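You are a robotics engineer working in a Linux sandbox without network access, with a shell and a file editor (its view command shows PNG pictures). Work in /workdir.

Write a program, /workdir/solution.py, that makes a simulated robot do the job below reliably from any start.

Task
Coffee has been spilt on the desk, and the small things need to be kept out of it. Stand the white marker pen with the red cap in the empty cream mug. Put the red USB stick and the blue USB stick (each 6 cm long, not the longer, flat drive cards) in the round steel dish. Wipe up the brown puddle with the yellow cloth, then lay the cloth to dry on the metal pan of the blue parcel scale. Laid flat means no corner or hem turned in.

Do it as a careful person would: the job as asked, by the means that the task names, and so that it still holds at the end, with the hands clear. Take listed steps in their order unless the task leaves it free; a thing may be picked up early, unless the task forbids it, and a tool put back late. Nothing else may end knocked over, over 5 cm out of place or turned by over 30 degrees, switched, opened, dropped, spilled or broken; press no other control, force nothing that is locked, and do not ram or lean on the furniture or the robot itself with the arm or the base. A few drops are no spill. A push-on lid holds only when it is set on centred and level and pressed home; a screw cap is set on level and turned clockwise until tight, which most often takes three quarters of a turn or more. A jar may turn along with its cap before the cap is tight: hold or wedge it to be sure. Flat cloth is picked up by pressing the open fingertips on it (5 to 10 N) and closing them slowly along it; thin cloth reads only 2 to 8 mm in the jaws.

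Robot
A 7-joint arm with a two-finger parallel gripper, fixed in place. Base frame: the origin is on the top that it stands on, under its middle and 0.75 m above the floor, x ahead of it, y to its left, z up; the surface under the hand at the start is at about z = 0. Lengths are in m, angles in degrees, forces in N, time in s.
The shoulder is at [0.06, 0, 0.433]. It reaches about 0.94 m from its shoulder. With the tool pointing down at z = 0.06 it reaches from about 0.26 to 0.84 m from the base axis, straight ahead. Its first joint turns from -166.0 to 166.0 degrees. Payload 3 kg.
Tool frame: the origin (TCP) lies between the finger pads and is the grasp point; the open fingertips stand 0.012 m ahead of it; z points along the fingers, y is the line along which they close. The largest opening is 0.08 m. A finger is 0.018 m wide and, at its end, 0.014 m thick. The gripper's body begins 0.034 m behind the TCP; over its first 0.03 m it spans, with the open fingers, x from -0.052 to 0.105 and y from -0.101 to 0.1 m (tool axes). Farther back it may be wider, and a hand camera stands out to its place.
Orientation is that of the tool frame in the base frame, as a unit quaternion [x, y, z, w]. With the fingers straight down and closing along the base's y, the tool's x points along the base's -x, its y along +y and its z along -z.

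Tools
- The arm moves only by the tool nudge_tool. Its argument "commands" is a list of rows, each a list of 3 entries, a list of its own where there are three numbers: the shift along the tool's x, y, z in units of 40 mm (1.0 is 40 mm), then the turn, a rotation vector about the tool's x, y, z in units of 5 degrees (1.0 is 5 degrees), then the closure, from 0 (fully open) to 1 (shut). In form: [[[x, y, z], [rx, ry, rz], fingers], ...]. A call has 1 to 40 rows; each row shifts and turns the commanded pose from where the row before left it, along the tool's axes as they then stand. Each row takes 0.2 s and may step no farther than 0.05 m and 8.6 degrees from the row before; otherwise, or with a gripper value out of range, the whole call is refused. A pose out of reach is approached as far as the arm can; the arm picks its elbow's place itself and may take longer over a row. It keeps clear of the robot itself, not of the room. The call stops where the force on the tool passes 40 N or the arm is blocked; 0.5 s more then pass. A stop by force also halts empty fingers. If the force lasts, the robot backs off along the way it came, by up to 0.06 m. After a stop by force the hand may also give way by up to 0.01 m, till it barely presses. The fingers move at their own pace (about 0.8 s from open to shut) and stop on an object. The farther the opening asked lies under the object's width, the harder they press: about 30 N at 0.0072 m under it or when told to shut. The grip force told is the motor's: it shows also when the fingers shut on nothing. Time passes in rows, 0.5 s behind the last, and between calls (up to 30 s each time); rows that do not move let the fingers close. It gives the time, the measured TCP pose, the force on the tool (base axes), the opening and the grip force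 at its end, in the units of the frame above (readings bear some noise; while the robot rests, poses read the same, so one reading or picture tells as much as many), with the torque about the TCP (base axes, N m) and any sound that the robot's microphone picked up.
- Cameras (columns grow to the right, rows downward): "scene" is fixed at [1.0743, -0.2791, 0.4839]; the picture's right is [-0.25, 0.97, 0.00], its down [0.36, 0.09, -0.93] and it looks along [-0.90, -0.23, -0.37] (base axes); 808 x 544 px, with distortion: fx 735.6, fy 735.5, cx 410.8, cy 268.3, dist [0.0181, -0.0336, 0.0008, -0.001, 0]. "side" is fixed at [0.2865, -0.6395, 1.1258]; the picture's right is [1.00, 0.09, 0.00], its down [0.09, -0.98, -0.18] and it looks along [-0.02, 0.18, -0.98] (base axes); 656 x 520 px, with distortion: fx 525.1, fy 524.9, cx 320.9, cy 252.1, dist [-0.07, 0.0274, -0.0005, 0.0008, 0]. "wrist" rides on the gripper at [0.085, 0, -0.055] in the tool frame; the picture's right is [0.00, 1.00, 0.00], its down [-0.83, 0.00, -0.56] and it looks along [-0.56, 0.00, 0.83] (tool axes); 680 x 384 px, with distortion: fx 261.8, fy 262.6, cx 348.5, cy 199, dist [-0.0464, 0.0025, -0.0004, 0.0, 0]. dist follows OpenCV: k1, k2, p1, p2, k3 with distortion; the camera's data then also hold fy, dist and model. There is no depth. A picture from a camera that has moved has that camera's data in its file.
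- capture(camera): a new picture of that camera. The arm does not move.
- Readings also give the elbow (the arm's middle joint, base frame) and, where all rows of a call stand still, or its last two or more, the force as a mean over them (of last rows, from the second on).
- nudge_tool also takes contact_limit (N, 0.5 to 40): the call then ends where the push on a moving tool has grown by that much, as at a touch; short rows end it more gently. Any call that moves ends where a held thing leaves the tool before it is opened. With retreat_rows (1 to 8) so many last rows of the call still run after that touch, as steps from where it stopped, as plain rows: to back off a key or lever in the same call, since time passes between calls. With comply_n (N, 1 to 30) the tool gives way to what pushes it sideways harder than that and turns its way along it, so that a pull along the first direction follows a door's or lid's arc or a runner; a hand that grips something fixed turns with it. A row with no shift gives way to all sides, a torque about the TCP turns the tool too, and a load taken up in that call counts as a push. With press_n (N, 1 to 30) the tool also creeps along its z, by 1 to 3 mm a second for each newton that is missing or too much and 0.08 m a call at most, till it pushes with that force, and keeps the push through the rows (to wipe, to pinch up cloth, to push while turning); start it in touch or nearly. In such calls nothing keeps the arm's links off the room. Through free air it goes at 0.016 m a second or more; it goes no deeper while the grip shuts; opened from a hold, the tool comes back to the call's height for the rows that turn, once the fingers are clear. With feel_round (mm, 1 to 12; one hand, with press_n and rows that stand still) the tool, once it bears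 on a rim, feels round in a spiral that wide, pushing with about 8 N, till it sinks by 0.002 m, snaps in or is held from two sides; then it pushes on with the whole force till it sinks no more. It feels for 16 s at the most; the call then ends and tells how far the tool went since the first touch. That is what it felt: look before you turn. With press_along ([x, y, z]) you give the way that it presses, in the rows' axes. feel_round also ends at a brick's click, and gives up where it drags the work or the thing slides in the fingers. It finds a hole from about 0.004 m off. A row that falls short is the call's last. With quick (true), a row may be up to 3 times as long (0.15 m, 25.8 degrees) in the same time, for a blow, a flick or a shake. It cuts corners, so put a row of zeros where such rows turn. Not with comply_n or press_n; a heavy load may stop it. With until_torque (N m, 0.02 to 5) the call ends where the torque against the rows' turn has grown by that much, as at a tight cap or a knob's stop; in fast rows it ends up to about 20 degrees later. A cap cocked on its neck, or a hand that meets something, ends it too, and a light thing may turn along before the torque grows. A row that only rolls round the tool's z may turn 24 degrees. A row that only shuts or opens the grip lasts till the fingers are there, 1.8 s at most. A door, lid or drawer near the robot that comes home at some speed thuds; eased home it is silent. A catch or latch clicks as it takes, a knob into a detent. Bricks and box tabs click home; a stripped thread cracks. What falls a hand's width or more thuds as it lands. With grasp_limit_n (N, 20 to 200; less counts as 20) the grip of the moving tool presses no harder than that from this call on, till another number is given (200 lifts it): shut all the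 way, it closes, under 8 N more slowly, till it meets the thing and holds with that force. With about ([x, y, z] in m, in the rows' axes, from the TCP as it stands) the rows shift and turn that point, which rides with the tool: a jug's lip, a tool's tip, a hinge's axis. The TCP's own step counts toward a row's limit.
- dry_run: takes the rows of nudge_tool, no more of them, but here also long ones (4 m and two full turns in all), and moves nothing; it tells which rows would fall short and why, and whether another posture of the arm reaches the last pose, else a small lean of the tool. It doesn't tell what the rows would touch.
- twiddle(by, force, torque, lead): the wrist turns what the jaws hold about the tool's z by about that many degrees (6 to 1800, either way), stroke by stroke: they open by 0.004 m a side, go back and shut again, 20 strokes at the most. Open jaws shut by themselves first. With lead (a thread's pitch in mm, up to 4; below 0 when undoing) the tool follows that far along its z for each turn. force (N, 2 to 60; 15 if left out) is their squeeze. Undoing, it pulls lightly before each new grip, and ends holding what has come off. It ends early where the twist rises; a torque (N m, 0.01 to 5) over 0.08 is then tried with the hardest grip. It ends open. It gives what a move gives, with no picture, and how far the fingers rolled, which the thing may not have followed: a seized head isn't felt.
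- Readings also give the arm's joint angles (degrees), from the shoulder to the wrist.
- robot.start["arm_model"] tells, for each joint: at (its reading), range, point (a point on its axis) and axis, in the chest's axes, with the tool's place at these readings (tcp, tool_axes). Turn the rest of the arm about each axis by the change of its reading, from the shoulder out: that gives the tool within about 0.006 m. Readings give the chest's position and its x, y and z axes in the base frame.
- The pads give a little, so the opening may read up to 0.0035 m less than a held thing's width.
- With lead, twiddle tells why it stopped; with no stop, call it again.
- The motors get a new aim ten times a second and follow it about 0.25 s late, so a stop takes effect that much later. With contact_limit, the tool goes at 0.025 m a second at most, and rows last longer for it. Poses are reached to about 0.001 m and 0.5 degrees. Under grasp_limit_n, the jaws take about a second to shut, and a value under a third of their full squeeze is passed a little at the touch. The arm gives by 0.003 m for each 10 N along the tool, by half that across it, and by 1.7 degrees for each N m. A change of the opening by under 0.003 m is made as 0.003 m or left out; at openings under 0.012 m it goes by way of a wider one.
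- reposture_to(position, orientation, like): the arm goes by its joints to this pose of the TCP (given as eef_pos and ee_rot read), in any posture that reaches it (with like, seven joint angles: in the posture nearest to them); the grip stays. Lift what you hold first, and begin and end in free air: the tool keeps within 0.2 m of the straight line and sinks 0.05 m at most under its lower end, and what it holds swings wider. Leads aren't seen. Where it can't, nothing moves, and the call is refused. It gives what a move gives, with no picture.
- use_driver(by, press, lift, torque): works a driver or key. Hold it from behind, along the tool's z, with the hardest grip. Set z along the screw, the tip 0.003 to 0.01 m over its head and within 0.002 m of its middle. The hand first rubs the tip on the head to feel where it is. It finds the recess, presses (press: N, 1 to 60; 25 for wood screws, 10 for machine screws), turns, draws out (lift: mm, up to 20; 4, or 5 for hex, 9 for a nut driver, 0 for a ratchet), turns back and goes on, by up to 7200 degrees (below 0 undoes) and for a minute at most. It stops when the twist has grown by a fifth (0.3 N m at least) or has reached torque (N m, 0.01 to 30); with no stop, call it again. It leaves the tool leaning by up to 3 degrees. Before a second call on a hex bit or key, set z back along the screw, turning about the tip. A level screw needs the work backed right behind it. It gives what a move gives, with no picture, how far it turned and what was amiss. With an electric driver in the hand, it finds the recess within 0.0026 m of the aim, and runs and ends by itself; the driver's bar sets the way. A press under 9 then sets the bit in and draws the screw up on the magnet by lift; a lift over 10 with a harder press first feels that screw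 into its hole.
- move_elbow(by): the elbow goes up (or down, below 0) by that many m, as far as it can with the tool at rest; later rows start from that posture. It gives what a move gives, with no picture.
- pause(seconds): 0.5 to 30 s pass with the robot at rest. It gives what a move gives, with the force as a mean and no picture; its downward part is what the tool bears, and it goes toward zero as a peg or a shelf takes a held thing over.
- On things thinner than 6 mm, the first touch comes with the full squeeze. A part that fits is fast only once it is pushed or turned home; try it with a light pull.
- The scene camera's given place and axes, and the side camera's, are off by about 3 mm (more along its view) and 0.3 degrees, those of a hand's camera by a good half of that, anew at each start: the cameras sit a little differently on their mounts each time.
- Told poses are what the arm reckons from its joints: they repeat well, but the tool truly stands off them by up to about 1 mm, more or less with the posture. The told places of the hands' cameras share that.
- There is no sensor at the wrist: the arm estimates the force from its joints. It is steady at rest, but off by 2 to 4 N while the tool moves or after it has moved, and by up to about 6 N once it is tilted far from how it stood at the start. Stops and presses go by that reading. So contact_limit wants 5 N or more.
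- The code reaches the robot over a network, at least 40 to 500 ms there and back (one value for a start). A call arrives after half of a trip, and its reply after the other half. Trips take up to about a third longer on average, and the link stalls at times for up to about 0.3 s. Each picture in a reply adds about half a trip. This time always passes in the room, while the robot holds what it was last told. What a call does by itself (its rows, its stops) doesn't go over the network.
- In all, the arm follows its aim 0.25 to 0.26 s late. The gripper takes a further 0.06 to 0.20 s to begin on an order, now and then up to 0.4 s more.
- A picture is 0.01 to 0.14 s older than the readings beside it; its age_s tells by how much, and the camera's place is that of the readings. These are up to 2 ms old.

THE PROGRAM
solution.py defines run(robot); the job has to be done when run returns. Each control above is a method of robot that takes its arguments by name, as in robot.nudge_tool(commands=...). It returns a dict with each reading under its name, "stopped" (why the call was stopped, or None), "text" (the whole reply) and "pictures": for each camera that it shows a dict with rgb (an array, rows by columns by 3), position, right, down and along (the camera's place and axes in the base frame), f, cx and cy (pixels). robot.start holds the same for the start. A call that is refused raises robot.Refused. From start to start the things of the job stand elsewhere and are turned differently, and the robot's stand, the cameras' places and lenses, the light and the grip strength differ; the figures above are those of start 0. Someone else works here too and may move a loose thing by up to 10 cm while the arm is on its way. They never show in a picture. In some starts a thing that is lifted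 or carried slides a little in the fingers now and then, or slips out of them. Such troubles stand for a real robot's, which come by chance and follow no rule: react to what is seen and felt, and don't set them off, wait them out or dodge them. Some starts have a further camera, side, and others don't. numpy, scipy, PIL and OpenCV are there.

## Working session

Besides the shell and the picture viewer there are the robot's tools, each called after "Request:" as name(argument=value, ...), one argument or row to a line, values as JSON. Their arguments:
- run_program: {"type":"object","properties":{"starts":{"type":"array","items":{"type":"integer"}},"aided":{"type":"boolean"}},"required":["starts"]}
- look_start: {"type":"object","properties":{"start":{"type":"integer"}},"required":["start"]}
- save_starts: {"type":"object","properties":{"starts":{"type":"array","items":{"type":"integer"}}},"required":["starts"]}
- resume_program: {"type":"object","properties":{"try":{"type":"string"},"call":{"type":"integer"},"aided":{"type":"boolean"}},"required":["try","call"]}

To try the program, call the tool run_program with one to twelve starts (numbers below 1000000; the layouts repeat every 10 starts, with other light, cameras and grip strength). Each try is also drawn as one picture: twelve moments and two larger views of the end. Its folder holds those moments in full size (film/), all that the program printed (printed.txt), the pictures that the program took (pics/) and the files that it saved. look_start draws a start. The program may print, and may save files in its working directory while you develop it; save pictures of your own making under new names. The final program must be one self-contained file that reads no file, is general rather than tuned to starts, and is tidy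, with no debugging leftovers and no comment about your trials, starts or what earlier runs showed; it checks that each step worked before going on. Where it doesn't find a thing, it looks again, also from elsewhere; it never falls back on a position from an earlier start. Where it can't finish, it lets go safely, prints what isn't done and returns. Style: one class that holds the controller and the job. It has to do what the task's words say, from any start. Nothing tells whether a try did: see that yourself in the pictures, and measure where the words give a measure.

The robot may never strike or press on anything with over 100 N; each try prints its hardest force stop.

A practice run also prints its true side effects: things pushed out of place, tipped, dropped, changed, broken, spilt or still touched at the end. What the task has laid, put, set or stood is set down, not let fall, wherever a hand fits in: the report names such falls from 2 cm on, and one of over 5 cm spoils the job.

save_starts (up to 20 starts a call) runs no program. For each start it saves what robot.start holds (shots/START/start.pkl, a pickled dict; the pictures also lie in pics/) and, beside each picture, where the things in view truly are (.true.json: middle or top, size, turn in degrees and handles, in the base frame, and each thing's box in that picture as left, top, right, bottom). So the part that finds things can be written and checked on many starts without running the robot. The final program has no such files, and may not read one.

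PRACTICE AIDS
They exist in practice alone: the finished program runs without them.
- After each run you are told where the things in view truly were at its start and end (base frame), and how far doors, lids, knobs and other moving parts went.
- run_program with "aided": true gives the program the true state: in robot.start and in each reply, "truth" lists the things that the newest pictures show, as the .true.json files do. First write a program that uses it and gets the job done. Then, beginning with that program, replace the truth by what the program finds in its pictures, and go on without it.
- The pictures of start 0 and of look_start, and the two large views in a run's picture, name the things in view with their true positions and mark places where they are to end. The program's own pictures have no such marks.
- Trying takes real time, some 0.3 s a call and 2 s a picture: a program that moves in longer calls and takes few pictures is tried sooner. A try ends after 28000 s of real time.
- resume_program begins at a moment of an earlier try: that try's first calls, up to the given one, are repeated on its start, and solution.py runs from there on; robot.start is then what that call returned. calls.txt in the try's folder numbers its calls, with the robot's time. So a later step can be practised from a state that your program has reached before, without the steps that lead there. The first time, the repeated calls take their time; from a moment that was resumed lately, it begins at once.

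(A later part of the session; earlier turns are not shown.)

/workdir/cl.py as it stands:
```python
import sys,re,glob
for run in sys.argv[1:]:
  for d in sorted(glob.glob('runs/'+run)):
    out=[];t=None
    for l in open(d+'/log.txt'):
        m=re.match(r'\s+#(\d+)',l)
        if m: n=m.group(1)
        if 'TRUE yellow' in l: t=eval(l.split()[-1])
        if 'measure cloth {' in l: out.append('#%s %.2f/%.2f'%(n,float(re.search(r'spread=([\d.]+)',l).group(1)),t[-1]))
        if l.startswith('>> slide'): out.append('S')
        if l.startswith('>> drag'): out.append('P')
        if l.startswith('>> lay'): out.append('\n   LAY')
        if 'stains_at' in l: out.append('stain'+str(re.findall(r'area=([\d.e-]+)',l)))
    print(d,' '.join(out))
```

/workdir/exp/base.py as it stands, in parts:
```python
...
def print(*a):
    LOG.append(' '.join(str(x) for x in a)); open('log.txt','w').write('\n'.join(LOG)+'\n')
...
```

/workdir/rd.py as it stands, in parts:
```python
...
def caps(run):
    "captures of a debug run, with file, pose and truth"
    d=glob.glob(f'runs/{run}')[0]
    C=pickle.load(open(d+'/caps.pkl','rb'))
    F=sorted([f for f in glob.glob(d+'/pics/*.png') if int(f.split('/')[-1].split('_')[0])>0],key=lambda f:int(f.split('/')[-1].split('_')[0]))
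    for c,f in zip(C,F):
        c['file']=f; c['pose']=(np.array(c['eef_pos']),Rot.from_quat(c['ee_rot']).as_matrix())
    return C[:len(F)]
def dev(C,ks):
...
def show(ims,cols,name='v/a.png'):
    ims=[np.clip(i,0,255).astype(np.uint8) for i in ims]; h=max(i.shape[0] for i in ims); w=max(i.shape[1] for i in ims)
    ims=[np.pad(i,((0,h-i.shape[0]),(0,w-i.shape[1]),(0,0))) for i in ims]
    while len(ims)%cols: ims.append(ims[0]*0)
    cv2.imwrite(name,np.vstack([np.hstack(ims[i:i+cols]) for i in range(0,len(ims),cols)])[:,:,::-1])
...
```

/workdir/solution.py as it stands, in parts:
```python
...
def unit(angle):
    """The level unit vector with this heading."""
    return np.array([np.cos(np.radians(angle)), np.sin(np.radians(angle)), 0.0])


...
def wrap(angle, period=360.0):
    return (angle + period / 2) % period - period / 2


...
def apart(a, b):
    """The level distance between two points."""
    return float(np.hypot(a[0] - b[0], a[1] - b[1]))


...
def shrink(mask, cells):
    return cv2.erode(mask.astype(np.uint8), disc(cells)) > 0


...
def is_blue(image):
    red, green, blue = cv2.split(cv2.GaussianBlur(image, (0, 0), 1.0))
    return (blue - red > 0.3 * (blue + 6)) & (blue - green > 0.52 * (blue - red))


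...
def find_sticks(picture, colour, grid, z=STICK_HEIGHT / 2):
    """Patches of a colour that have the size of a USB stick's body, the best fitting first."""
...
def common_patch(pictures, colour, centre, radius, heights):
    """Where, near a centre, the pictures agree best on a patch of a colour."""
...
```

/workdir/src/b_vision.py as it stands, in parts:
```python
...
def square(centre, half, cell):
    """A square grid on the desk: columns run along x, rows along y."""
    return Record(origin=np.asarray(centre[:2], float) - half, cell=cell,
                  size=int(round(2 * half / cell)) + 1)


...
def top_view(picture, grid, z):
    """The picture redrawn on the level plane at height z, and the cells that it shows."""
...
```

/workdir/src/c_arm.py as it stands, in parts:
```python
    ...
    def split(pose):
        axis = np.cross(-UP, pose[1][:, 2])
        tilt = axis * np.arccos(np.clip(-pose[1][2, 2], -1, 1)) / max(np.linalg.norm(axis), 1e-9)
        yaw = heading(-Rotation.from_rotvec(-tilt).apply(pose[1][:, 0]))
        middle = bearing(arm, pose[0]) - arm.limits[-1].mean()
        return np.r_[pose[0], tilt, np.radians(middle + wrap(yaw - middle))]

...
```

View /workdir/v/a.png

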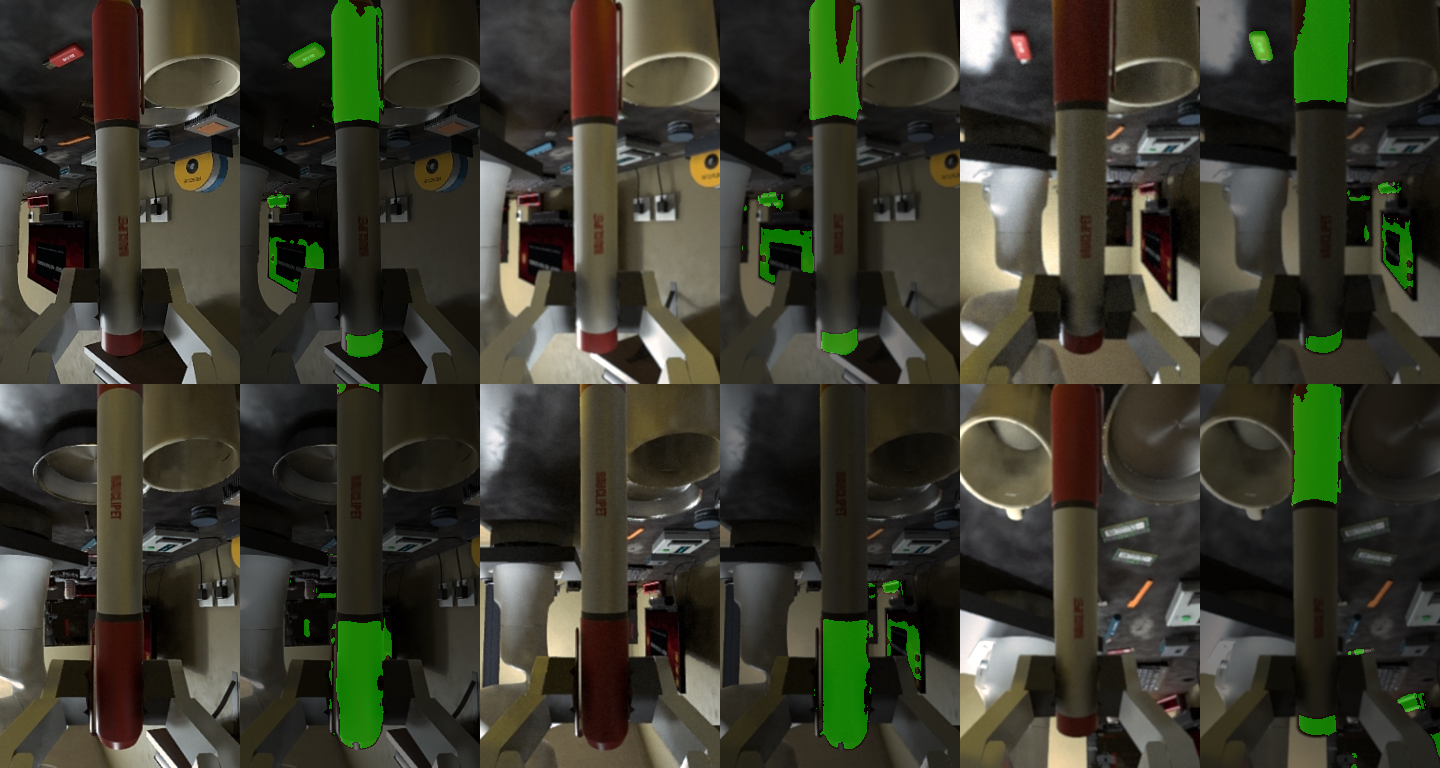

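```bash
cd /workdir && cat > cv.py <<'E'
"cv.py cols run[:from-to] ... : top views of the cloth at each 'measure cloth', in the pan's frame (panel up)"
import sys,re,glob,numpy as np,cv2,solution as S
from rd import *
ims=[]
for a in sys.argv[2:]:
    run,_,r=a.partition(':'); lo,hi=map(int,(r or '0-9999').split('-'))
    for d in sorted(glob.glob('runs/'+run)):
        C=caps(d[5:]); ns={c['n']:i for i,c in enumerate(C)}; yaw=0
        for l in open(d+'/log.txt'):
            m=re.match(r'\s+#(\d+)',l)
            if m: n=int(m.group(1))
            if 'TRUE parcel' in l: yaw=eval(l.split()[-1])[1]-180
            m=re.search(r'measure cloth \{centre=(\S+).*spread=([\d.]+)',l)
            if m and lo<=n<=hi and n in ns:
                c=np.array(eval(m.group(1)))/1000; p=dev(C,[ns[n]-1])[0]; im,_=S.top_view(p,S.square(c,.125,.00105),c[2])
                im=cv2.warpAffine(im,cv2.getRotationMatrix2D((119,119),yaw,1),im.shape[:2])[::-1]; im=np.clip(im*200/np.percentile(im[...,0],85),0,255).astype(np.uint8)
                cv2.putText(im,f"{d.split('start')[1]}#{n} {m.group(2)[:4]}",(3,12),0,0.45,(0,255,0)); ims.append(im)
show(ims,int(sys.argv[1]))
E
python3 cv.py 7 013_start33:230-320 013_start35:205-295 013_start31:200-310 | head; python3 cl.py '013_start3[014789]' | cut -c1-250; cat exp/c2.py
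```

```text
runs/013_start30 stain['0.003157'] #148 0.40/1.00 #155 0.97/1.00 S #168 0.96/1.00 S stain[] 
   LAY #188 0.96/1.00 S #208 0.94/1.00 P #225 0.72/0.88 S #238 0.67/0.98 S #251 0.59/0.94 S #264 0.69/0.99 S #277 0.57/0.93 S #290 0.68/0.99 
   LAY #297 0.68/0.99 S #310 0.61/0.93 S #323 0.69/0.98 S #336 0.56/0.92 S #349 0.67/0.99 S #362 0.56/0.93 S #375 0.69/0.99 P #392 0.73/0.90 S #405 0.74/0.91 S #418 0.84/0.98 S #431 0.90/0.97 S #444 0.95/1.00 S
runs/013_start31 stain['0.003236'] #149 0.96/1.00 #156 0.96/1.00 S #169 0.96/1.00 S stain[] 
   LAY #189 0.96/1.00 S #209 0.96/1.00 P #226 0.66/0.83 S #239 0.63/0.95 S #252 0.65/0.94 S #265 0.74/1.00 S #278 0.66/0.94 S #291 0.75/1.00 
   LAY #298 0.74/1.00 S #311 0.64/0.94 S #324 0.74/1.00 S #337 0.67/0.95 S #350 0.73/1.00 S #363 0.67/0.94 S #376 0.76/1.00 P #393 0.64/0.69 S #406 0.93/1.00 S #419 0.92/1.00 P #436 0.63/0.84 S #449 0.55/0.93 S #462 0.59/0.92 S #475 0.70/0.99 S #488 
   LAY #508 0.71/0.99 S #521 0.73/0.94 S #534 0.71/1.00 S #547 0.72/0.93 S #560 0.72/1.00 S #573 0.75/0.93 S #586 0.72/1.00 P #603 0.73/0.93 #610 0.73/0.93 S #623 0.96/1.00 P #640 0.64/0.85 S #653 0.58/0.95 S #666 0.70/0.93 S #679 0.72/1.00 S #692 0.
   LAY #712 0.72/1.00 S #725 0.65/0.94 S #738 0.74/1.00 S #751 0.67/0.94 S #764 0.75/1.00 S #777 0.62/0.95 S #790 0.81/1.00 P #807 0.68/0.75 S #820 0.94/0.94 S #833 0.91/0.95 P #850 0.67/0.78 S #863 0.57/0.88 S #876 0.57/0.83 S #889 0.64/0.92 S #902 
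   LAY 
   LAY
runs/013_start34 stain['0.003211'] #148 0.96/1.00 #155 0.96/1.00 S #168 0.96/1.00 S stain[] 
   LAY #188 0.97/1.00 S #208 0.94/1.00 S #221 0.95/1.00 P #238 0.65/0.85 S #251 0.59/0.96 S #264 0.70/0.93 S #277 0.72/1.00 S #290 0.64/0.93 S #303 0.71/1.00 
   LAY #310 0.71/1.00 S #323 0.70/0.93 S #336 0.78/1.00 S #349 0.61/0.94 S #362 0.71/1.00 S #375 0.63/0.93 S #388 0.80/1.00 P #405 0.52/0.74 S #418 0.53/0.71 S #431 0.60/0.63 S #444 0.43/0.74 S #457 0.45/0.75 S #470 0.45/0.76 P 
   LAY #485 0.47/0.77 S #505 0.47/0.78 S #518 0.50/0.75 S #531 0.87/0.98 S #544 0.92/0.96 S #557 0.94/0.99 S #570 0.94/0.99 #577 0.94/0.99 P #594 0.60/0.85 S #607 0.65/0.96 S #620 0.66/0.95 S #633 0.77/1.00 S #646 0.67/0.94 S #659 0.76/1.00 
   LAY #666 0.79/1.00 S #679 0.77/0.93 S #692 0.77/1.00 S #705 0.67/0.93 S #718 0.75/1.00 S #731 0.66/0.95 S #744 0.77/1.00 P #761 0.64/0.86 S #774 0.67/0.86 S #787 0.64/0.85 S #800 0.96/1.00 S #813 0.95/1.00 S #826 0.96/1.00 P #843 0.72/0.83 S #856 
   LAY #915 0.78/1.00 S #928 0.65/0.95 S #941 0.77/1.00 S #954 0.70/0.94 S #967 0.77/1.00 S #980 0.66/0.95 S #993 0.77/1.00 P #1010 0.49/0.75 S #1023 0.46/0.73 S #1036 0.57/0.66 S #1049 0.48/0.74 S #1062 0.51/0.79 S #1075 0.49/0.76 P #1092 0.33/0.43 
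   LAY #1178 0.44/0.46 S #1191 0.46/0.49 S #1204 0.45/0.47 S #1217 0.46/0.48 S #1230 0.45/0.46 S #1243 0.47/0.48 S #1256 0.45/0.47 P #1273 0.58/0.68 S #1286 0.59/0.67 S #1299 0.67/0.75 S #1312 0.71/0.86 S #1325 0.74/0.91 S #1338 0.94/1.00 S #1351 0.9
runs/013_start37 stain['0.003279'] #148 0.96/1.00 #156 0.96/1.00 S #169 0.98/1.00 S stain[] 
   LAY #189 0.98/1.00 S #209 0.97/1.00 P #226 0.71/0.89 S #239 0.68/0.98 S #252 0.64/0.91 S #265 0.68/1.00 S #278 0.61/0.94 S #291 0.69/0.99 
   LAY #298 0.69/0.99 S #311 0.60/0.94 S #324 0.71/1.00 S #337 0.66/0.93 S #350 0.72/1.00 S #363 0.58/0.93 S #376 0.73/1.00 P #393 0.56/0.73 S #406 0.61/0.86 S #419 0.95/1.00 S #432 0.96/1.00 P #449 0.61/0.85 S #462 0.64/0.95 S #475 0.66/0.96 S #488 
   LAY #521 0.74/1.00 S #534 0.65/0.94 S #547 0.76/1.00 S #560 0.64/0.94 S #573 0.74/1.00 S #586 0.63/0.95 S #599 0.74/1.00 P #616 0.75/0.78 S #629 0.94/1.00 S #642 0.95/1.00 P #659 0.62/0.83 S #672 0.54/0.89 S #685 0.63/0.93 S #698 0.73/0.99 S #711 
   LAY #731 0.74/1.00 S #744 0.69/0.94 S #757 0.74/1.00 S #770 0.71/0.93 S #783 0.74/1.00 S #796 0.59/0.93 S #809 0.74/1.00 P #826 0.76/0.79 S #839 0.96/1.00 S #852 0.96/1.00 P #869 0.69/0.89 S #882 0.66/0.98 S #895 0.65/0.92 S #908 0.69/0.99 S #921 
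   LAY #941 0.69/0.99 S #954 0.72/0.92 S #967 0.69/0.99 S #980 0.57/0.94 S #993 0.70/1.00 S #1006 0.58/0.94 S #1019 0.70/1.00 P
runs/013_start38 stain['0.002984'] #152 0.93/1.00 #159 0.96/1.00 S #172 0.96/1.00 S stain[] 
   LAY #192 0.96/1.00 S #212 0.94/1.00 S #225 0.93/1.00 P #242 0.60/0.77 S #255 0.60/0.86 S #268 0.58/0.83 S #281 0.57/0.85 S #294 0.58/0.83 S #307 0.58/0.85 
   LAY #314 0.61/0.85 S #327 0.59/0.81 S #340 0.56/0.85 S #353 0.57/0.82 S #366 0.60/0.85 S #379 0.57/0.82 S #392 0.56/0.86 P #409 0.61/0.67 S #422 0.56/0.67 S #435 0.80/0.86 S #448 0.72/0.84 S #461 0.82/0.91 S #474 0.73/0.88 P 
   LAY #488 0.73/0.88 S #508 0.83/0.96 S #521 0.74/0.94 S #534 0.96/1.00 S #547 0.89/0.98 S #560 0.95/1.00 S
runs/013_start39 stain['0.003157'] #176 0.94/1.00 #183 0.96/1.00 S #196 0.96/1.00 S stain[] 
   LAY #216 0.97/1.00 S #236 0.96/1.00 P #253 0.74/0.90 S #266 0.64/0.98 S #279 0.54/0.89 S #292 0.66/0.99 S #305 0.59/0.91 S #318 0.68/1.00 
   LAY #325 0.67/1.00 S #338 0.59/0.91 S #351 0.67/0.99 S #364 0.58/0.89 S #377 0.67/0.99 S #390 0.55/0.90 S
def _main(job):
    cl = _wipe(job)
    k = int(abs(job.robot.start['pictures']['wrist']['f']) * 1000) % 2
    V = [('side25', 2, .025, .098, .06), ('dry25', 1, .025, .098, .06), ('dry31', 1, .031, .105, .06), ('dry20', 1, .020, .098, .06), ('dry25low', 1, .025, .08, .06)]
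    if k: V = [V[1], V[2], V[4], V[3], V[0]]
    for name, i, inset, h, over in V:
        cl = _launch(job, cl, i, -90, [.66, -.087])
        if cl.sp < .93: break
        q, lead = _pinch(job, cl, 0, i, inset)
        y = -.312 - .042 - over
        job.move(_P(job, [q[0], q[1], h], lead + 90), stride=0.015)
        _cl(job, 'up', 'scene')
        job.move(_P(job, [.66, -.25, h], 0), _P(job, [.66, y, h], 0, -4), stride=0.015)
        _cl(job, 'end', 'scene')
        job.move(_P(job, [.66, y, .056], 0, -4), stride=0.015); _drop(job)
        cl = _view(job, (.66, -.32), 'LAID ' + name)
        _centre(job, cl, i)
        cl = _view(job, (.66, -.32), 'SLID ' + name)
        if cl.sp < .93: break
        cl = _reset(job, cl, i)
```

View /workdir/v/a.png

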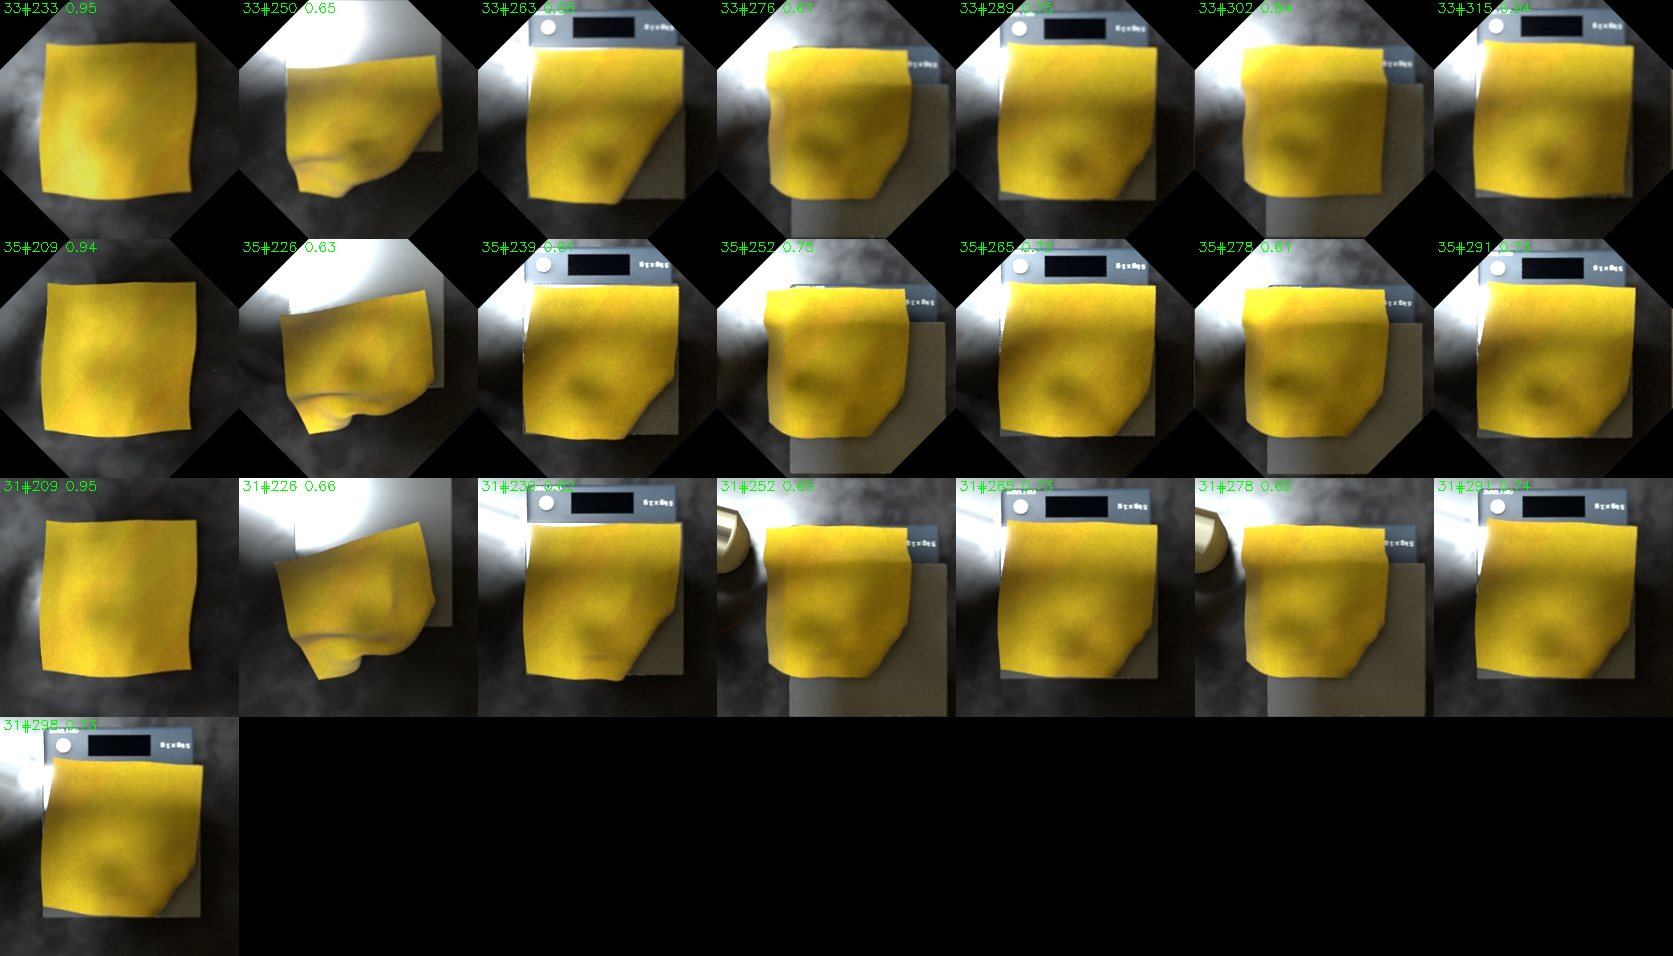

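```bash
cd /workdir && cat exp/cb.py; for s in 0 2 3 4 5 7; do echo == $s; grep -E 'LAID|SLID|^ *(up|end)' runs/009_start$s/log.txt | cut -c1-200; done | head -70
```

```text
def _frame(job):
    t = [t for t in job.robot.start['truth'] if t['name'] == 'yellow microfibre cloth'][0]
    best = []
    for pan, yaw in _PANS:
        W = Rotation.from_euler('z', yaw - 180, degrees=True).as_matrix(); o = at_height(pan, 0) - W @ [0.66, -0.312, 0]
        best.append((apart(W @ [.598, -.054, 0] + o, t['centre']), W, o, yaw - 180))
    _, job.W, job.o, job.a = min(best, key=lambda b: b[0])
def _P(job, p, yaw, pitch=0): return (job.W @ np.array(p, float) + job.o, hand(yaw + job.a, pitch))
def _cl(job, tag, cam='wrist'):
    job.robot.capture(camera=cam)
    for t in job.robot.caps[-1]['truth']:
        if t['name'] == 'yellow microfibre cloth':
            C = (np.array(t['own_corners']) - job.o) @ job.W; H = np.roll(C, -1, 0) - C; c = (np.array(t['centre']) - job.o) @ job.W
            yaw = np.degrees(np.angle(((H[:, 0] + 1j * H[:, 1]) ** 4).sum())) / 4
            sp = min(np.linalg.norm(H, axis=1).min(), np.linalg.norm(C[:2] - C[2:], axis=1).min() / 2 ** .5) / .157
            _log('RES', '#%d' % job.robot.n, tag, 'open', t['lies_open'], 'sp %.2f' % sp, 'off', _f(c - [.66, -.312, .032]), 'yaw %.0f' % yaw, 'top', t['top_z'])
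            return Record(C=C, centre=c, yaw=yaw, open=t['lies_open'], sp=sp)
    if cam == 'wrist': return _cl(job, tag, 'scene')
def _view(job, p, tag):
    job.gap = FULL_GAP; job.rise(0.13)
    job.move(_P(job, [p[0] + 0.01, p[1], 0.2], 0, 10)); job.raise_elbow()
    return _cl(job, tag)
def _slide(job, a, ya, way, z, gap):
    job.gap = gap
    s = _P(job, at_height(a, z + 0.016), ya)
    job.move((at_height(s[0], 0.14), s[1]), shifted(s, 0.05 * UP)); job.move(shifted(s, 0.012 * UP), stride=0.02)
    job.lower(shifted(s, -0.01 * UP), expected=0.012)
    zz = job.pose[0][2]
    job.move(*[_P(job, at_height(b, zz), yb) for b, yb in way], stride=0.008, turn=4, press_n=6)
    job.move(shifted(job.pose, 0.05 * UP), stride=0.02)
def _hem(cl, i):
    a, b = cl.C[i], cl.C[(i + 1) % 4]; mid = (a + b) / 2; out = heading(b - a) + 90
    return mid, wrap(out + 180 * (unit(out) @ (mid - cl.centre) < 0))
def _pinch(job, cl, z, i, inset, side=1):
    mid, lead = _hem(cl, i)
    q = at_height(mid - inset * unit(lead), z + 0.016); p = _P(job, q, lead + 90 * side)
    job.gap = PINCH_GAP
    job.move((at_height(p[0], 0.14), p[1]), shifted(p, 0.05 * UP)); job.move(shifted(p, 0.012 * UP), stride=0.02)
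    job.lower(shifted(p, -0.01 * UP), expected=0.014)
    job.set_gap(PINCH_GAP, rows=2, press_n=7); job.set_gap(0.0, rows=8, press_n=7)
    job.set_gap(0.0, rows=2)
    return q, lead
def _drop(job):
    job.release(PINCH_GAP); job.move(shifted(job.pose, 0.05 * UP), stride=0.015)
def _centre(job, cl, i):
    mid, out = _hem(cl, (i + 2) % 4)
    _slide(job, mid - 0.028 * unit(out), out - 90 - 20, [([.66, -.312 + 0.0785 - 0.028], -20)], 0.032, 0.024)
def _launch(job, cl, i, lead, c):
    "slide the cloth so that hem i faces lead and its centre is at c"
    mid, out = _hem(cl, i); turn = wrap(lead - out); m = cl.C.mean(0)
    via = [([.66, -.045], -turn / 2 - 20), ([.66, -.045], turn / 2 - 20)] if abs(turn) > 20 else []
    _slide(job, m, -turn / 2 - 20, via + [(c, turn / 2 - 20)], 0, 0.07)
    return _view(job, c, 'launch')
def _reset(job, cl, i):
    q, lead = _pinch(job, cl, 0.032, (i + 2) % 4, 0.027, -1)
    job.move(_P(job, q + [0, 0, .012], lead - 90), _P(job, [.66, -.06, .045], 0), _P(job, [.66, .055, .02], 0), stride=0.015); _drop(job)
    cl = _view(job, (.66, -.02), 'off')
    for _ in range(1):
        mid, out = _hem(cl, i)
        _slide(job, mid - 0.03 * unit(out), out + 90 - 60, [([.66, -.165 + .03], -60)], 0, 0.05)
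        cl = _view(job, (.66, -.08), 'reset')
    return cl
def _wipe(job):
    _frame(job)
    job.move(_P(job, [.5, -.2, .27], 0))
    _view(job, (.62, -.06), 'start')
    _slide(job, [.648, -.05], -86, [([.69, -.085], -90), ([.775, -.093], -90)], 0, 0.05)
    job.robot.pause(seconds=20)
    cl = _view(job, (.70, -.09), 'wiped')
    _slide(job, cl.centre - [.05, 0, 0], -90, [(cl.centre - [.15, 0, 0], -90)], 0, 0.05)
    job.robot.pause(seconds=20)
    return _view(job, (.62, -.09), 'back')
_PANS = [([0.317, -0.687, 0.032], 135.0), ([0.71, -0.262, 0.032], 180.0), ([0.652, 0.282, 0.032], -135.0), ([0.723, 0.281, 0.032], -135.0), ([0.71, -0.262, 0.032], 180.0), ([0.687, 0.246, 0.032], -135.0), ([0.652, 0.282, 0.032], -135.0), ([0.687, 0.246, 0.032], -135.0), ([0.66, -0.312, 0.032], 180.0), ([0.66, -0.312, 0.032], 180.0)]
== 0
RES #45 LAID side25 open 0.84 sp 0.87 off [3,-75,-6] yaw 5 top 0.042
RES #53 SLID side25 open 1.0 sp 0.98 off [-4,-4,3] yaw -2 top 0.038
RES #97 LAID dry25 open 0.91 sp 0.91 off [2,-70,-3] yaw 2 top 0.037
RES #105 SLID dry25 open 1.0 sp 0.98 off [2,-4,3] yaw -1 top 0.039
RES #149 LAID dry31 open 0.83 sp 0.60 off [0,-85,-4] yaw 2 top 0.043
RES #157 SLID dry31 open 1.0 sp 0.97 off [4,-2,3] yaw -0 top 0.042
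RES #201 LAID dry20 open 0.95 sp 0.78 off [0,-71,-5] yaw 0 top 0.038
RES #209 SLID dry20 open 1.0 sp 0.98 off [2,-2,3] yaw 1 top 0.04
RES #253 LAID dry25low open 0.93 sp 0.81 off [0,-62,-4] yaw 1 top 0.038
RES #261 SLID dry25low open 1.0 sp 0.98 off [4,-5,3] yaw -1 top 0.039
== 2
RES #45 LAID side25 open 0.87 sp 0.88 off [-6,-70,-5] yaw 9 top 0.041
RES #53 SLID side25 open 1.0 sp 0.97 off [-4,-4,3] yaw -3 top 0.039
RES #97 LAID dry25 open 0.92 sp 0.79 off [-2,-73,-5] yaw -0 top 0.037
RES #105 SLID dry25 open 1.0 sp 0.98 off [4,-4,3] yaw 0 top 0.039
RES #149 LAID dry31 open 0.92 sp 0.91 off [-6,-77,-5] yaw 5 top 0.037
RES #157 SLID dry31 open 1.0 sp 0.97 off [1,-2,3] yaw -0 top 0.04
RES #201 LAID dry20 open 0.9 sp 0.94 off [4,-73,-4] yaw 1 top 0.038
RES #209 SLID dry20 open 1.0 sp 0.98 off [5,-5,3] yaw 0 top 0.04
RES #253 LAID dry25low open 0.94 sp 0.80 off [0,-64,-4] yaw 1 top 0.038
RES #261 SLID dry25low open 1.0 sp 0.97 off [4,-3,3] yaw -1 top 0.041
== 3
RES #45 LAID side25 open 0.86 sp 0.87 off [-6,-74,-6] yaw 10 top 0.041
RES #53 SLID side25 open 1.0 sp 0.96 off [-4,-6,3] yaw -3 top 0.039
RES #97 LAID dry25 open 0.94 sp 0.77 off [-1,-75,-5] yaw -1 top 0.039
RES #105 SLID dry25 open 1.0 sp 0.98 off [3,-3,3] yaw -0 top 0.041
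== 4
RES #45 LAID side25 open 0.86 sp 0.85 off [-7,-72,-5] yaw 11 top 0.043
RES #53 SLID side25 open 1.0 sp 0.96 off [-6,-6,3] yaw -3 top 0.042
RES #97 LAID dry25 open 0.93 sp 0.78 off [0,-73,-5] yaw -0 top 0.037
RES #105 SLID dry25 open 1.0 sp 0.97 off [2,-3,3] yaw 0 top 0.039
RES #149 LAID dry31 open 0.83 sp 0.72 off [-3,-83,-4] yaw 8 top 0.046
RES #157 SLID dry31 open 0.99 sp 0.92 off [1,0,4] yaw -1 top 0.051
== 5
== 7
RES #45 LAID side25 open 0.84 sp 0.68 off [-4,-76,-6] yaw 7 top 0.042
RES #53 SLID side25 open 1.0 sp 0.97 off [-4,-3,3] yaw -2 top 0.039
RES #97 LAID dry25 open 0.92 sp 0.92 off [1,-71,-3] yaw 2 top 0.037
RES #105 SLID dry25 open 1.0 sp 0.98 off [4,-4,3] yaw 0 top 0.039
RES #149 LAID dry31 open 0.86 sp 0.79 off [-4,-85,-7] yaw 8 top 0.037
RES #157 SLID dry31 open 1.0 sp 0.96 off [2,-4,3] yaw -1 top 0.044
RES #201 LAID dry20 open 0.91 sp 0.92 off [-9,-70,-4] yaw 14 top 0.038
RES #209 SLID dry20 open 1.0 sp 0.96 off [1,-3,3] yaw -1 top 0.044
RES #253 LAID dry25low open 0.94 sp 0.82 off [1,-64,-4] yaw 1 top 0.037
RES #261 SLID dry25low open 1.0 sp 0.98 off [4,-4,3] yaw -0 top 0.041
```

```bash
cd /workdir; for s in 33 36 39; do echo == $s; grep -nE '^(!!|>> (stow|stand|pick|wipe))|still_there|stick_in_dish|TRUE usb|TRUE marker|measure (blue|red|marker)' runs/013_start$s/log.txt | cut -c1-170 | awk '/>> wipe/{exit} {print}' | grep -vE 'pick' | tail -32; done; grep -B6 'slipped' runs/013_start38/log.txt | head -8 | cut -c1-220
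```

```text
== 33
1:        TRUE marker pen [[0.198,0.267,0.009],-111.0,0]
2:        TRUE usb stick1 [[0.595,0.236,0.005],157.0,0]
3:        TRUE usb stick2 [[0.657,0.12,0.005],-89.0,0]
51:>> stand_marker
70:  = measure marker {centre=[198,267,9] yaw=-111.5 lift=0 misfit=0.005661} cpu0.3
77:  = still_there marker [-1,-1,0] cpu0.0
86:        TRUE marker pen [[0.486,0.154,0.187],5.0,81]
94:        TRUE marker pen [[0.389,0.21,0.075],5.0,81]
103:        TRUE marker pen [[0.372,0.21,0.072],1.0,68]
108:  = measure marker None cpu0.1
110:>> stow_stick red stick
120:  = measure red stick {centre=[600,232,4] yaw=155.3 lift=0 misfit=0.006685} cpu0.3
127:  = still_there red stick [0,0,0] cpu0.0
135:        TRUE usb stick1 [[0.503,0.082,0.079],-104.0,12]
147:        TRUE usb stick1 [[0.503,0.078,0.019],-108.0,0]
152:  = stick_in_dish red stick True cpu1.1
153:>> stow_stick blue stick
163:  = measure blue stick {centre=[654,121,4] yaw=102.6 lift=0 misfit=0.01417} cpu0.3
170:!! still_there RuntimeError('the blue stick is not where it was')
172:!! stow_stick RuntimeError('the blue stick is not where it was')
175:>> stow_stick blue stick
184:  = measure blue stick {centre=[654,121,4] yaw=100.7 lift=0 misfit=0.01254} cpu0.3
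191:!! still_there RuntimeError('the blue stick is not where it was')
193:!! stow_stick RuntimeError('the blue stick is not where it was')
196:>> stow_stick blue stick
205:  = measure blue stick {centre=[655,125,4] yaw=90.85 lift=0 misfit=0.009441} cpu0.2
212:  = still_there blue stick [0,1,0] cpu0.0
220:        TRUE usb stick2 [[0.463,0.083,0.074],-76.0,1]
232:        TRUE usb stick2 [[0.463,0.083,0.019],-75.0,0]
237:  = stick_in_dish blue stick True cpu1.0
== 36
1:        TRUE marker pen [[0.209,0.242,0.009],84.0,0]
2:        TRUE usb stick1 [[0.51,0.131,0.005],-87.0,0]
3:        TRUE usb stick2 [[0.716,0.067,0.005],4.0,0]
51:>> stand_marker
70:  = measure marker {centre=[206,243,9] yaw=83.4 lift=0 misfit=0.01463} cpu0.3
77:  = still_there marker [0,-2,0] cpu0.0
86:        TRUE marker pen [[0.369,0.332,0.189],-100.0,84]
94:        TRUE marker pen [[0.409,0.226,0.075],-98.0,84]
103:        TRUE marker pen [[0.404,0.21,0.073],-104.0,71]
108:  = measure marker None cpu0.2
110:>> stow_stick red stick
120:  = measure red stick {centre=[508,140,4] yaw=90.96 lift=0 misfit=0.004287} cpu0.3
127:  = still_there red stick [-1,-1,0] cpu0.0
135:        TRUE usb stick1 [[0.383,0.059,0.073],-135.0,0]
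147:        TRUE usb stick1 [[0.383,0.057,0.019],-136.0,0]
152:  = stick_in_dish red stick True cpu0.9
153:>> stow_stick blue stick
163:  = measure blue stick {centre=[708,69,4] yaw=-177.8 lift=0 misfit=0.004759} cpu0.2
170:  = still_there blue stick [2,0,0] cpu0.0
179:        TRUE usb stick2 [[0.368,0.099,0.078],15.0,12]
191:        TRUE usb stick2 [[0.368,0.1,0.019],15.0,0]
196:  = stick_in_dish blue stick False cpu1.2
197:!! stow_stick RuntimeError('the blue stick is not in the dish')
199:>> stow_stick blue stick
207:  = stick_in_dish blue stick True cpu1.1
== 39
1:        TRUE marker pen [[0.344,-0.023,0.009],107.0,0]
2:        TRUE usb stick1 [[0.443,-0.386,0.005],46.0,0]
3:        TRUE usb stick2 [[0.545,-0.577,0.005],-69.0,0]
51:>> stand_marker
70:  = measure marker {centre=[345,-26,9] yaw=106.6 lift=0 misfit=0.008045} cpu0.3
77:        TRUE marker pen [[0.415,-0.07,0.01],102.0,36]
78:!! still_there RuntimeError('the marker is not where it was')
80:!! stand_marker RuntimeError('the marker is not where it was')
83:>> stand_marker
102:  = measure marker {centre=[417,-73,9] yaw=102.1 lift=0 misfit=0.01013} cpu0.3
110:  = measure marker {centre=[417,-73,9] yaw=102.2 lift=0 misfit=0.009839} cpu0.2
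117:  = still_there marker [-2,0,0] cpu0.0
126:        TRUE marker pen [[0.549,-0.108,0.185],96.0,84]
134:        TRUE marker pen [[0.515,-0.246,0.075],100.0,84]
143:        TRUE marker pen [[0.515,-0.257,0.074],95.0,77]
149:  = measure marker None cpu0.2
151:>> stow_stick red stick
161:  = measure red stick {centre=[439,-393,4] yaw=46.65 lift=0 misfit=0.00281} cpu0.3
168:  = still_there red stick [-2,1,0] cpu0.0
176:        TRUE usb stick1 [[0.316,-0.235,0.074],45.0,0]
188:        TRUE usb stick1 [[0.316,-0.238,0.019],45.0,0]
193:  = stick_in_dish red stick True cpu1.0
194:>> stow_stick blue stick
204:  = measure blue stick {centre=[543,-573,4] yaw=111.9 lift=0 misfit=0.007163} cpu0.3
211:  = still_there blue stick [1,0,0] cpu0.0
219:        TRUE usb stick2 [[0.337,-0.28,0.077],-104.0,12]
231:        TRUE usb stick2 [[0.337,-0.278,0.019],-105.0,0]
236:  = stick_in_dish blue stick True cpu1.3
  = choose {cost=4.455 start=<[657,-102,16] y0 t-4>} cpu0.5
    #476 t 622.3 5  <[658,-101,56] y0 t-4> F [-1.9, -0.5, 1.6] gap 0.0283 0.0 q [-7,48,-2,111,8,17,-16]  
    #477 t 625.5 13 {'contact_limit': 6.0} <[657,-102,17] y1 t-4> F [-1.1, -0.8, 2.2] gap 0.0283 0.0 q [-8,54,-2,108,8,15,-17] stopped in row 13: the force on the tool changed by as much as was ask 
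  = lower 0.0108 cpu0.0
    #478 t 626.5 2 {'press_n': 7} <[658,-102,16] y1 t-4> F [-3.2, 0.4, 6.3] gap 0.0283 0.0 q [-8,54,-2,108,8,15,-17]  
    #479 t 629.2 8 {'press_n': 7} <[658,-102,17] y1 t-4> F [-2.0, 0.8, 3.6] gap 0.0101 1.7 q [-8,54,-1,108,7,15,-17] stopped in row 5: the held thing left the tool; the commanded pose is  
!! drag_cloth RuntimeError('the thing slipped out of the fingers')
!! lay_cloth RuntimeError('the thing slipped out of the fingers')
```

```bash
cd /workdir && cat > /tmp/a.py <<'E'
import solution as S,re
from rd import *
ims=[]
for run,lines,c,z in (('013_start33',(163,170,205),(.655,.12),.0045),('013_start36',(196,207),(.375,.078),.023)):
    C=caps(run); ns={x['n']:i for i,x in enumerate(C)}; L=open(f'runs/{run}/log.txt').read().split('\n')
    for ln in lines:
        n=[int(m.group(1)) for l in L[:ln] for m in [re.match(r'\s+#(\d+) cap',l)] if m][-1]
        for p in dev(C,[ns[n]-2,ns[n]-1,ns[n]] if ln!=170 else [ns[n]]):
            im,sh=S.top_view(p,S.square(c,.06,.0006),z); m=S.is_blue(im); o=im.copy(); o[m&~S.shrink(m,1)]=(0,255,0); o[~sh]*=.5; ims.append(o*1.3)
            print(run,n,im[100,100].round(), im[135,88].round())
show(ims,7)
E
python3 - < /tmp/a.py
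```

```text
013_start33 112 [44. 53. 70.] [27. 34. 46.]
013_start33 112 [ 63.  74. 101.] [ 71.  90. 133.]
013_start33 112 [50. 58. 75.] [25. 29. 37.]
013_start33 116 [26. 38. 62.] [25. 33. 51.]
013_start33 136 [39. 48. 69.] [23. 32. 44.]
013_start33 136 [55. 66. 91.] [ 65.  79. 119.]
013_start33 136 [47. 55. 75.] [20. 27. 39.]
013_start36 135 [47. 43. 33.] [27. 35. 49.]
013_start36 135 [215. 220. 220.] [ 93. 108. 144.]
013_start36 135 [50. 45. 39.] [37. 50. 76.]
013_start36 142 [36. 31. 26.] [16. 23. 38.]
013_start36 142 [41. 38. 29.] [20. 27. 40.]
013_start36 142 [40. 35. 29.] [17. 23. 37.]
```

View /workdir/v/a.png

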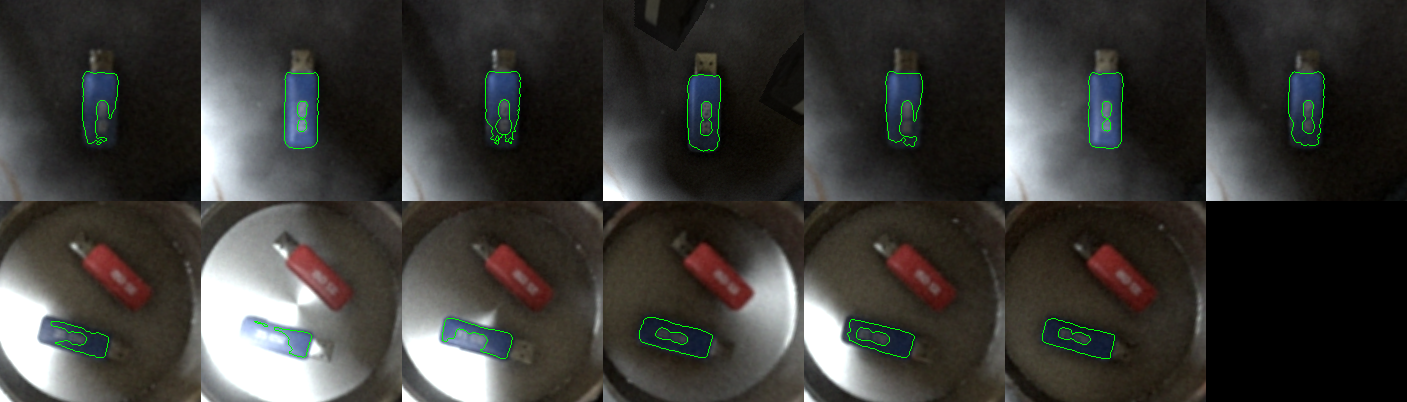

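```bash
cd /workdir && cat > t6.py <<'E'
"stick finder accuracy on recorded runs"
import solution as S,re,glob,sys
from rd import *
def blue(t,h=0.52):
    def f(image):
        red, green, blue = cv2.split(cv2.GaussianBlur(image, (0, 0), 1.0))
        return (blue - red > np.interp(blue,(120,230),t) * (blue + 6)) & (blue - green > h * (blue - red))
    return f
F={'cur':S.is_blue,'.25':blue((.25,.2)),'.22':blue((.22,.15)),'.19':blue((.19,.13))}
R={k:[] for k in F}; D={k:[] for k in F}
for d in sorted(glob.glob('runs/013*')+glob.glob('runs/008*')):
    C=caps(d[5:]); ns={x['n']:i for i,x in enumerate(C)}
    for l in open(d+'/log.txt'):
        m=re.match(r'\s+#(\d+) cap',l)
        if m: n=int(m.group(1))
        if 'TRUE steel' in l: dish=np.array(eval(l.split()[-1])[0])
        m=re.search(r'measure blue stick \{centre=(\S+)',l)
        if m:
            c=np.array(eval(m.group(1)))/1000
            for p in dev(C,[ns[n]-2,ns[n]-1,ns[n]]):
                t=min([t for t in p['truth'] if t['name']=='usb stick'],key=lambda t:S.apart(t['centre'],c))
                for k,f in F.items():
                    s=S.find_sticks(p,f,S.square(c,.06,.0012)); tc=np.array(t['centre'])-.0065*S.unit(t['yaw'])
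                    R[k].append((S.apart(s[0].centre,tc)*1000,abs(S.wrap(s[0].yaw-t['yaw'],180)),s[0].misfit*1000) if s else (np.nan,)*3)
        if 'stick_in_dish' in l:
            P=dev(C,[ns[n]-2,ns[n]-1,ns[n]])
            for k,f in F.items():
                q=S.common_patch(P,f,dish,.064,[.023]); D[k].append((-1 if 'red' in l else 1)*(int(q.area*1e6) if q else 0))
for k in F:
    r=np.array(R[k]); print(k,len(r),'miss',np.isnan(r[:,0]).sum(),'mean',np.nanmean(r,0).round(1),'max',np.nanmax(r,0).round(1),[x for x in D[k] if x])
E
python3 t6.py
```

```text
cur 63 miss 0 mean [2.7 1.4 3.9] max [ 7.8 11.   7.9] [834, 605, 865, 723, 830, 763, 940, 705, 799, 300, 749, 893, 784, 296, 661, 357, 794, 887]
.25 63 miss 0 mean [2.4 1.1 4.5] max [5.9 5.5 9.1] [870, 656, 900, 759, 870, 795, 969, 748, 830, 500, 781, 927, 815, 468, 704, 556, 829, 917]
.22 63 miss 0 mean [2.4 1.  4.9] max [4.3 3.7 9.8] [893, 682, 911, 771, 892, 810, 988, 765, 843, 679, 804, 950, 833, 641, 723, 598, 844, 927]
.19 63 miss 0 mean [2.3 1.  5.4] max [ 4.3  3.9 11. ] [904, 699, 936, 776, 913, 828, 1010, 786, 866, 713, 823, 972, 865, 681, 744, 625, 863, 946]
```

```bash
cd /workdir && grep -B4 -m2 'choose RuntimeError' runs/013_start31/log.txt | cut -c1-220; python3 cv.py 8 013_start31:370-440 013_start31:885-905 013_start38:225-260 013_start38:390-560 013_start34:385-560
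```

```text
    #906 t 1470.6 8 {'press_n': 6} <[717,-273,51] y-159 t10> F [-0.6, 2.9, 5.5] gap 0.0498 0.1 q [-8,63,-17,84,41,33,110]  
    #907 t 1472.1 3  <[716,-274,99] y-159 t10> F [-0.3, 2.0, 0.9] gap 0.0502 0.1 q [-7,56,-19,88,40,36,110]  
>> locate cloth
    #908 t 1473.3 2  <[716,-274,130] y-159 t10> F [-1.6, 1.5, 1.3] gap 0.0502 0.1 q [-6,53,-20,90,38,38,111]  
!! choose RuntimeError('the arm cannot get there')
--
>> let_go
    #909 t 1474.7 2  <[716,-273,181] y-159 t10> F [-0.7, 1.0, -0.5] gap 0.0802 0.0 q [-4,47,-23,92,36,41,113]  
>> lay_cloth
>> locate cloth
!! choose RuntimeError('the arm cannot get there')
```

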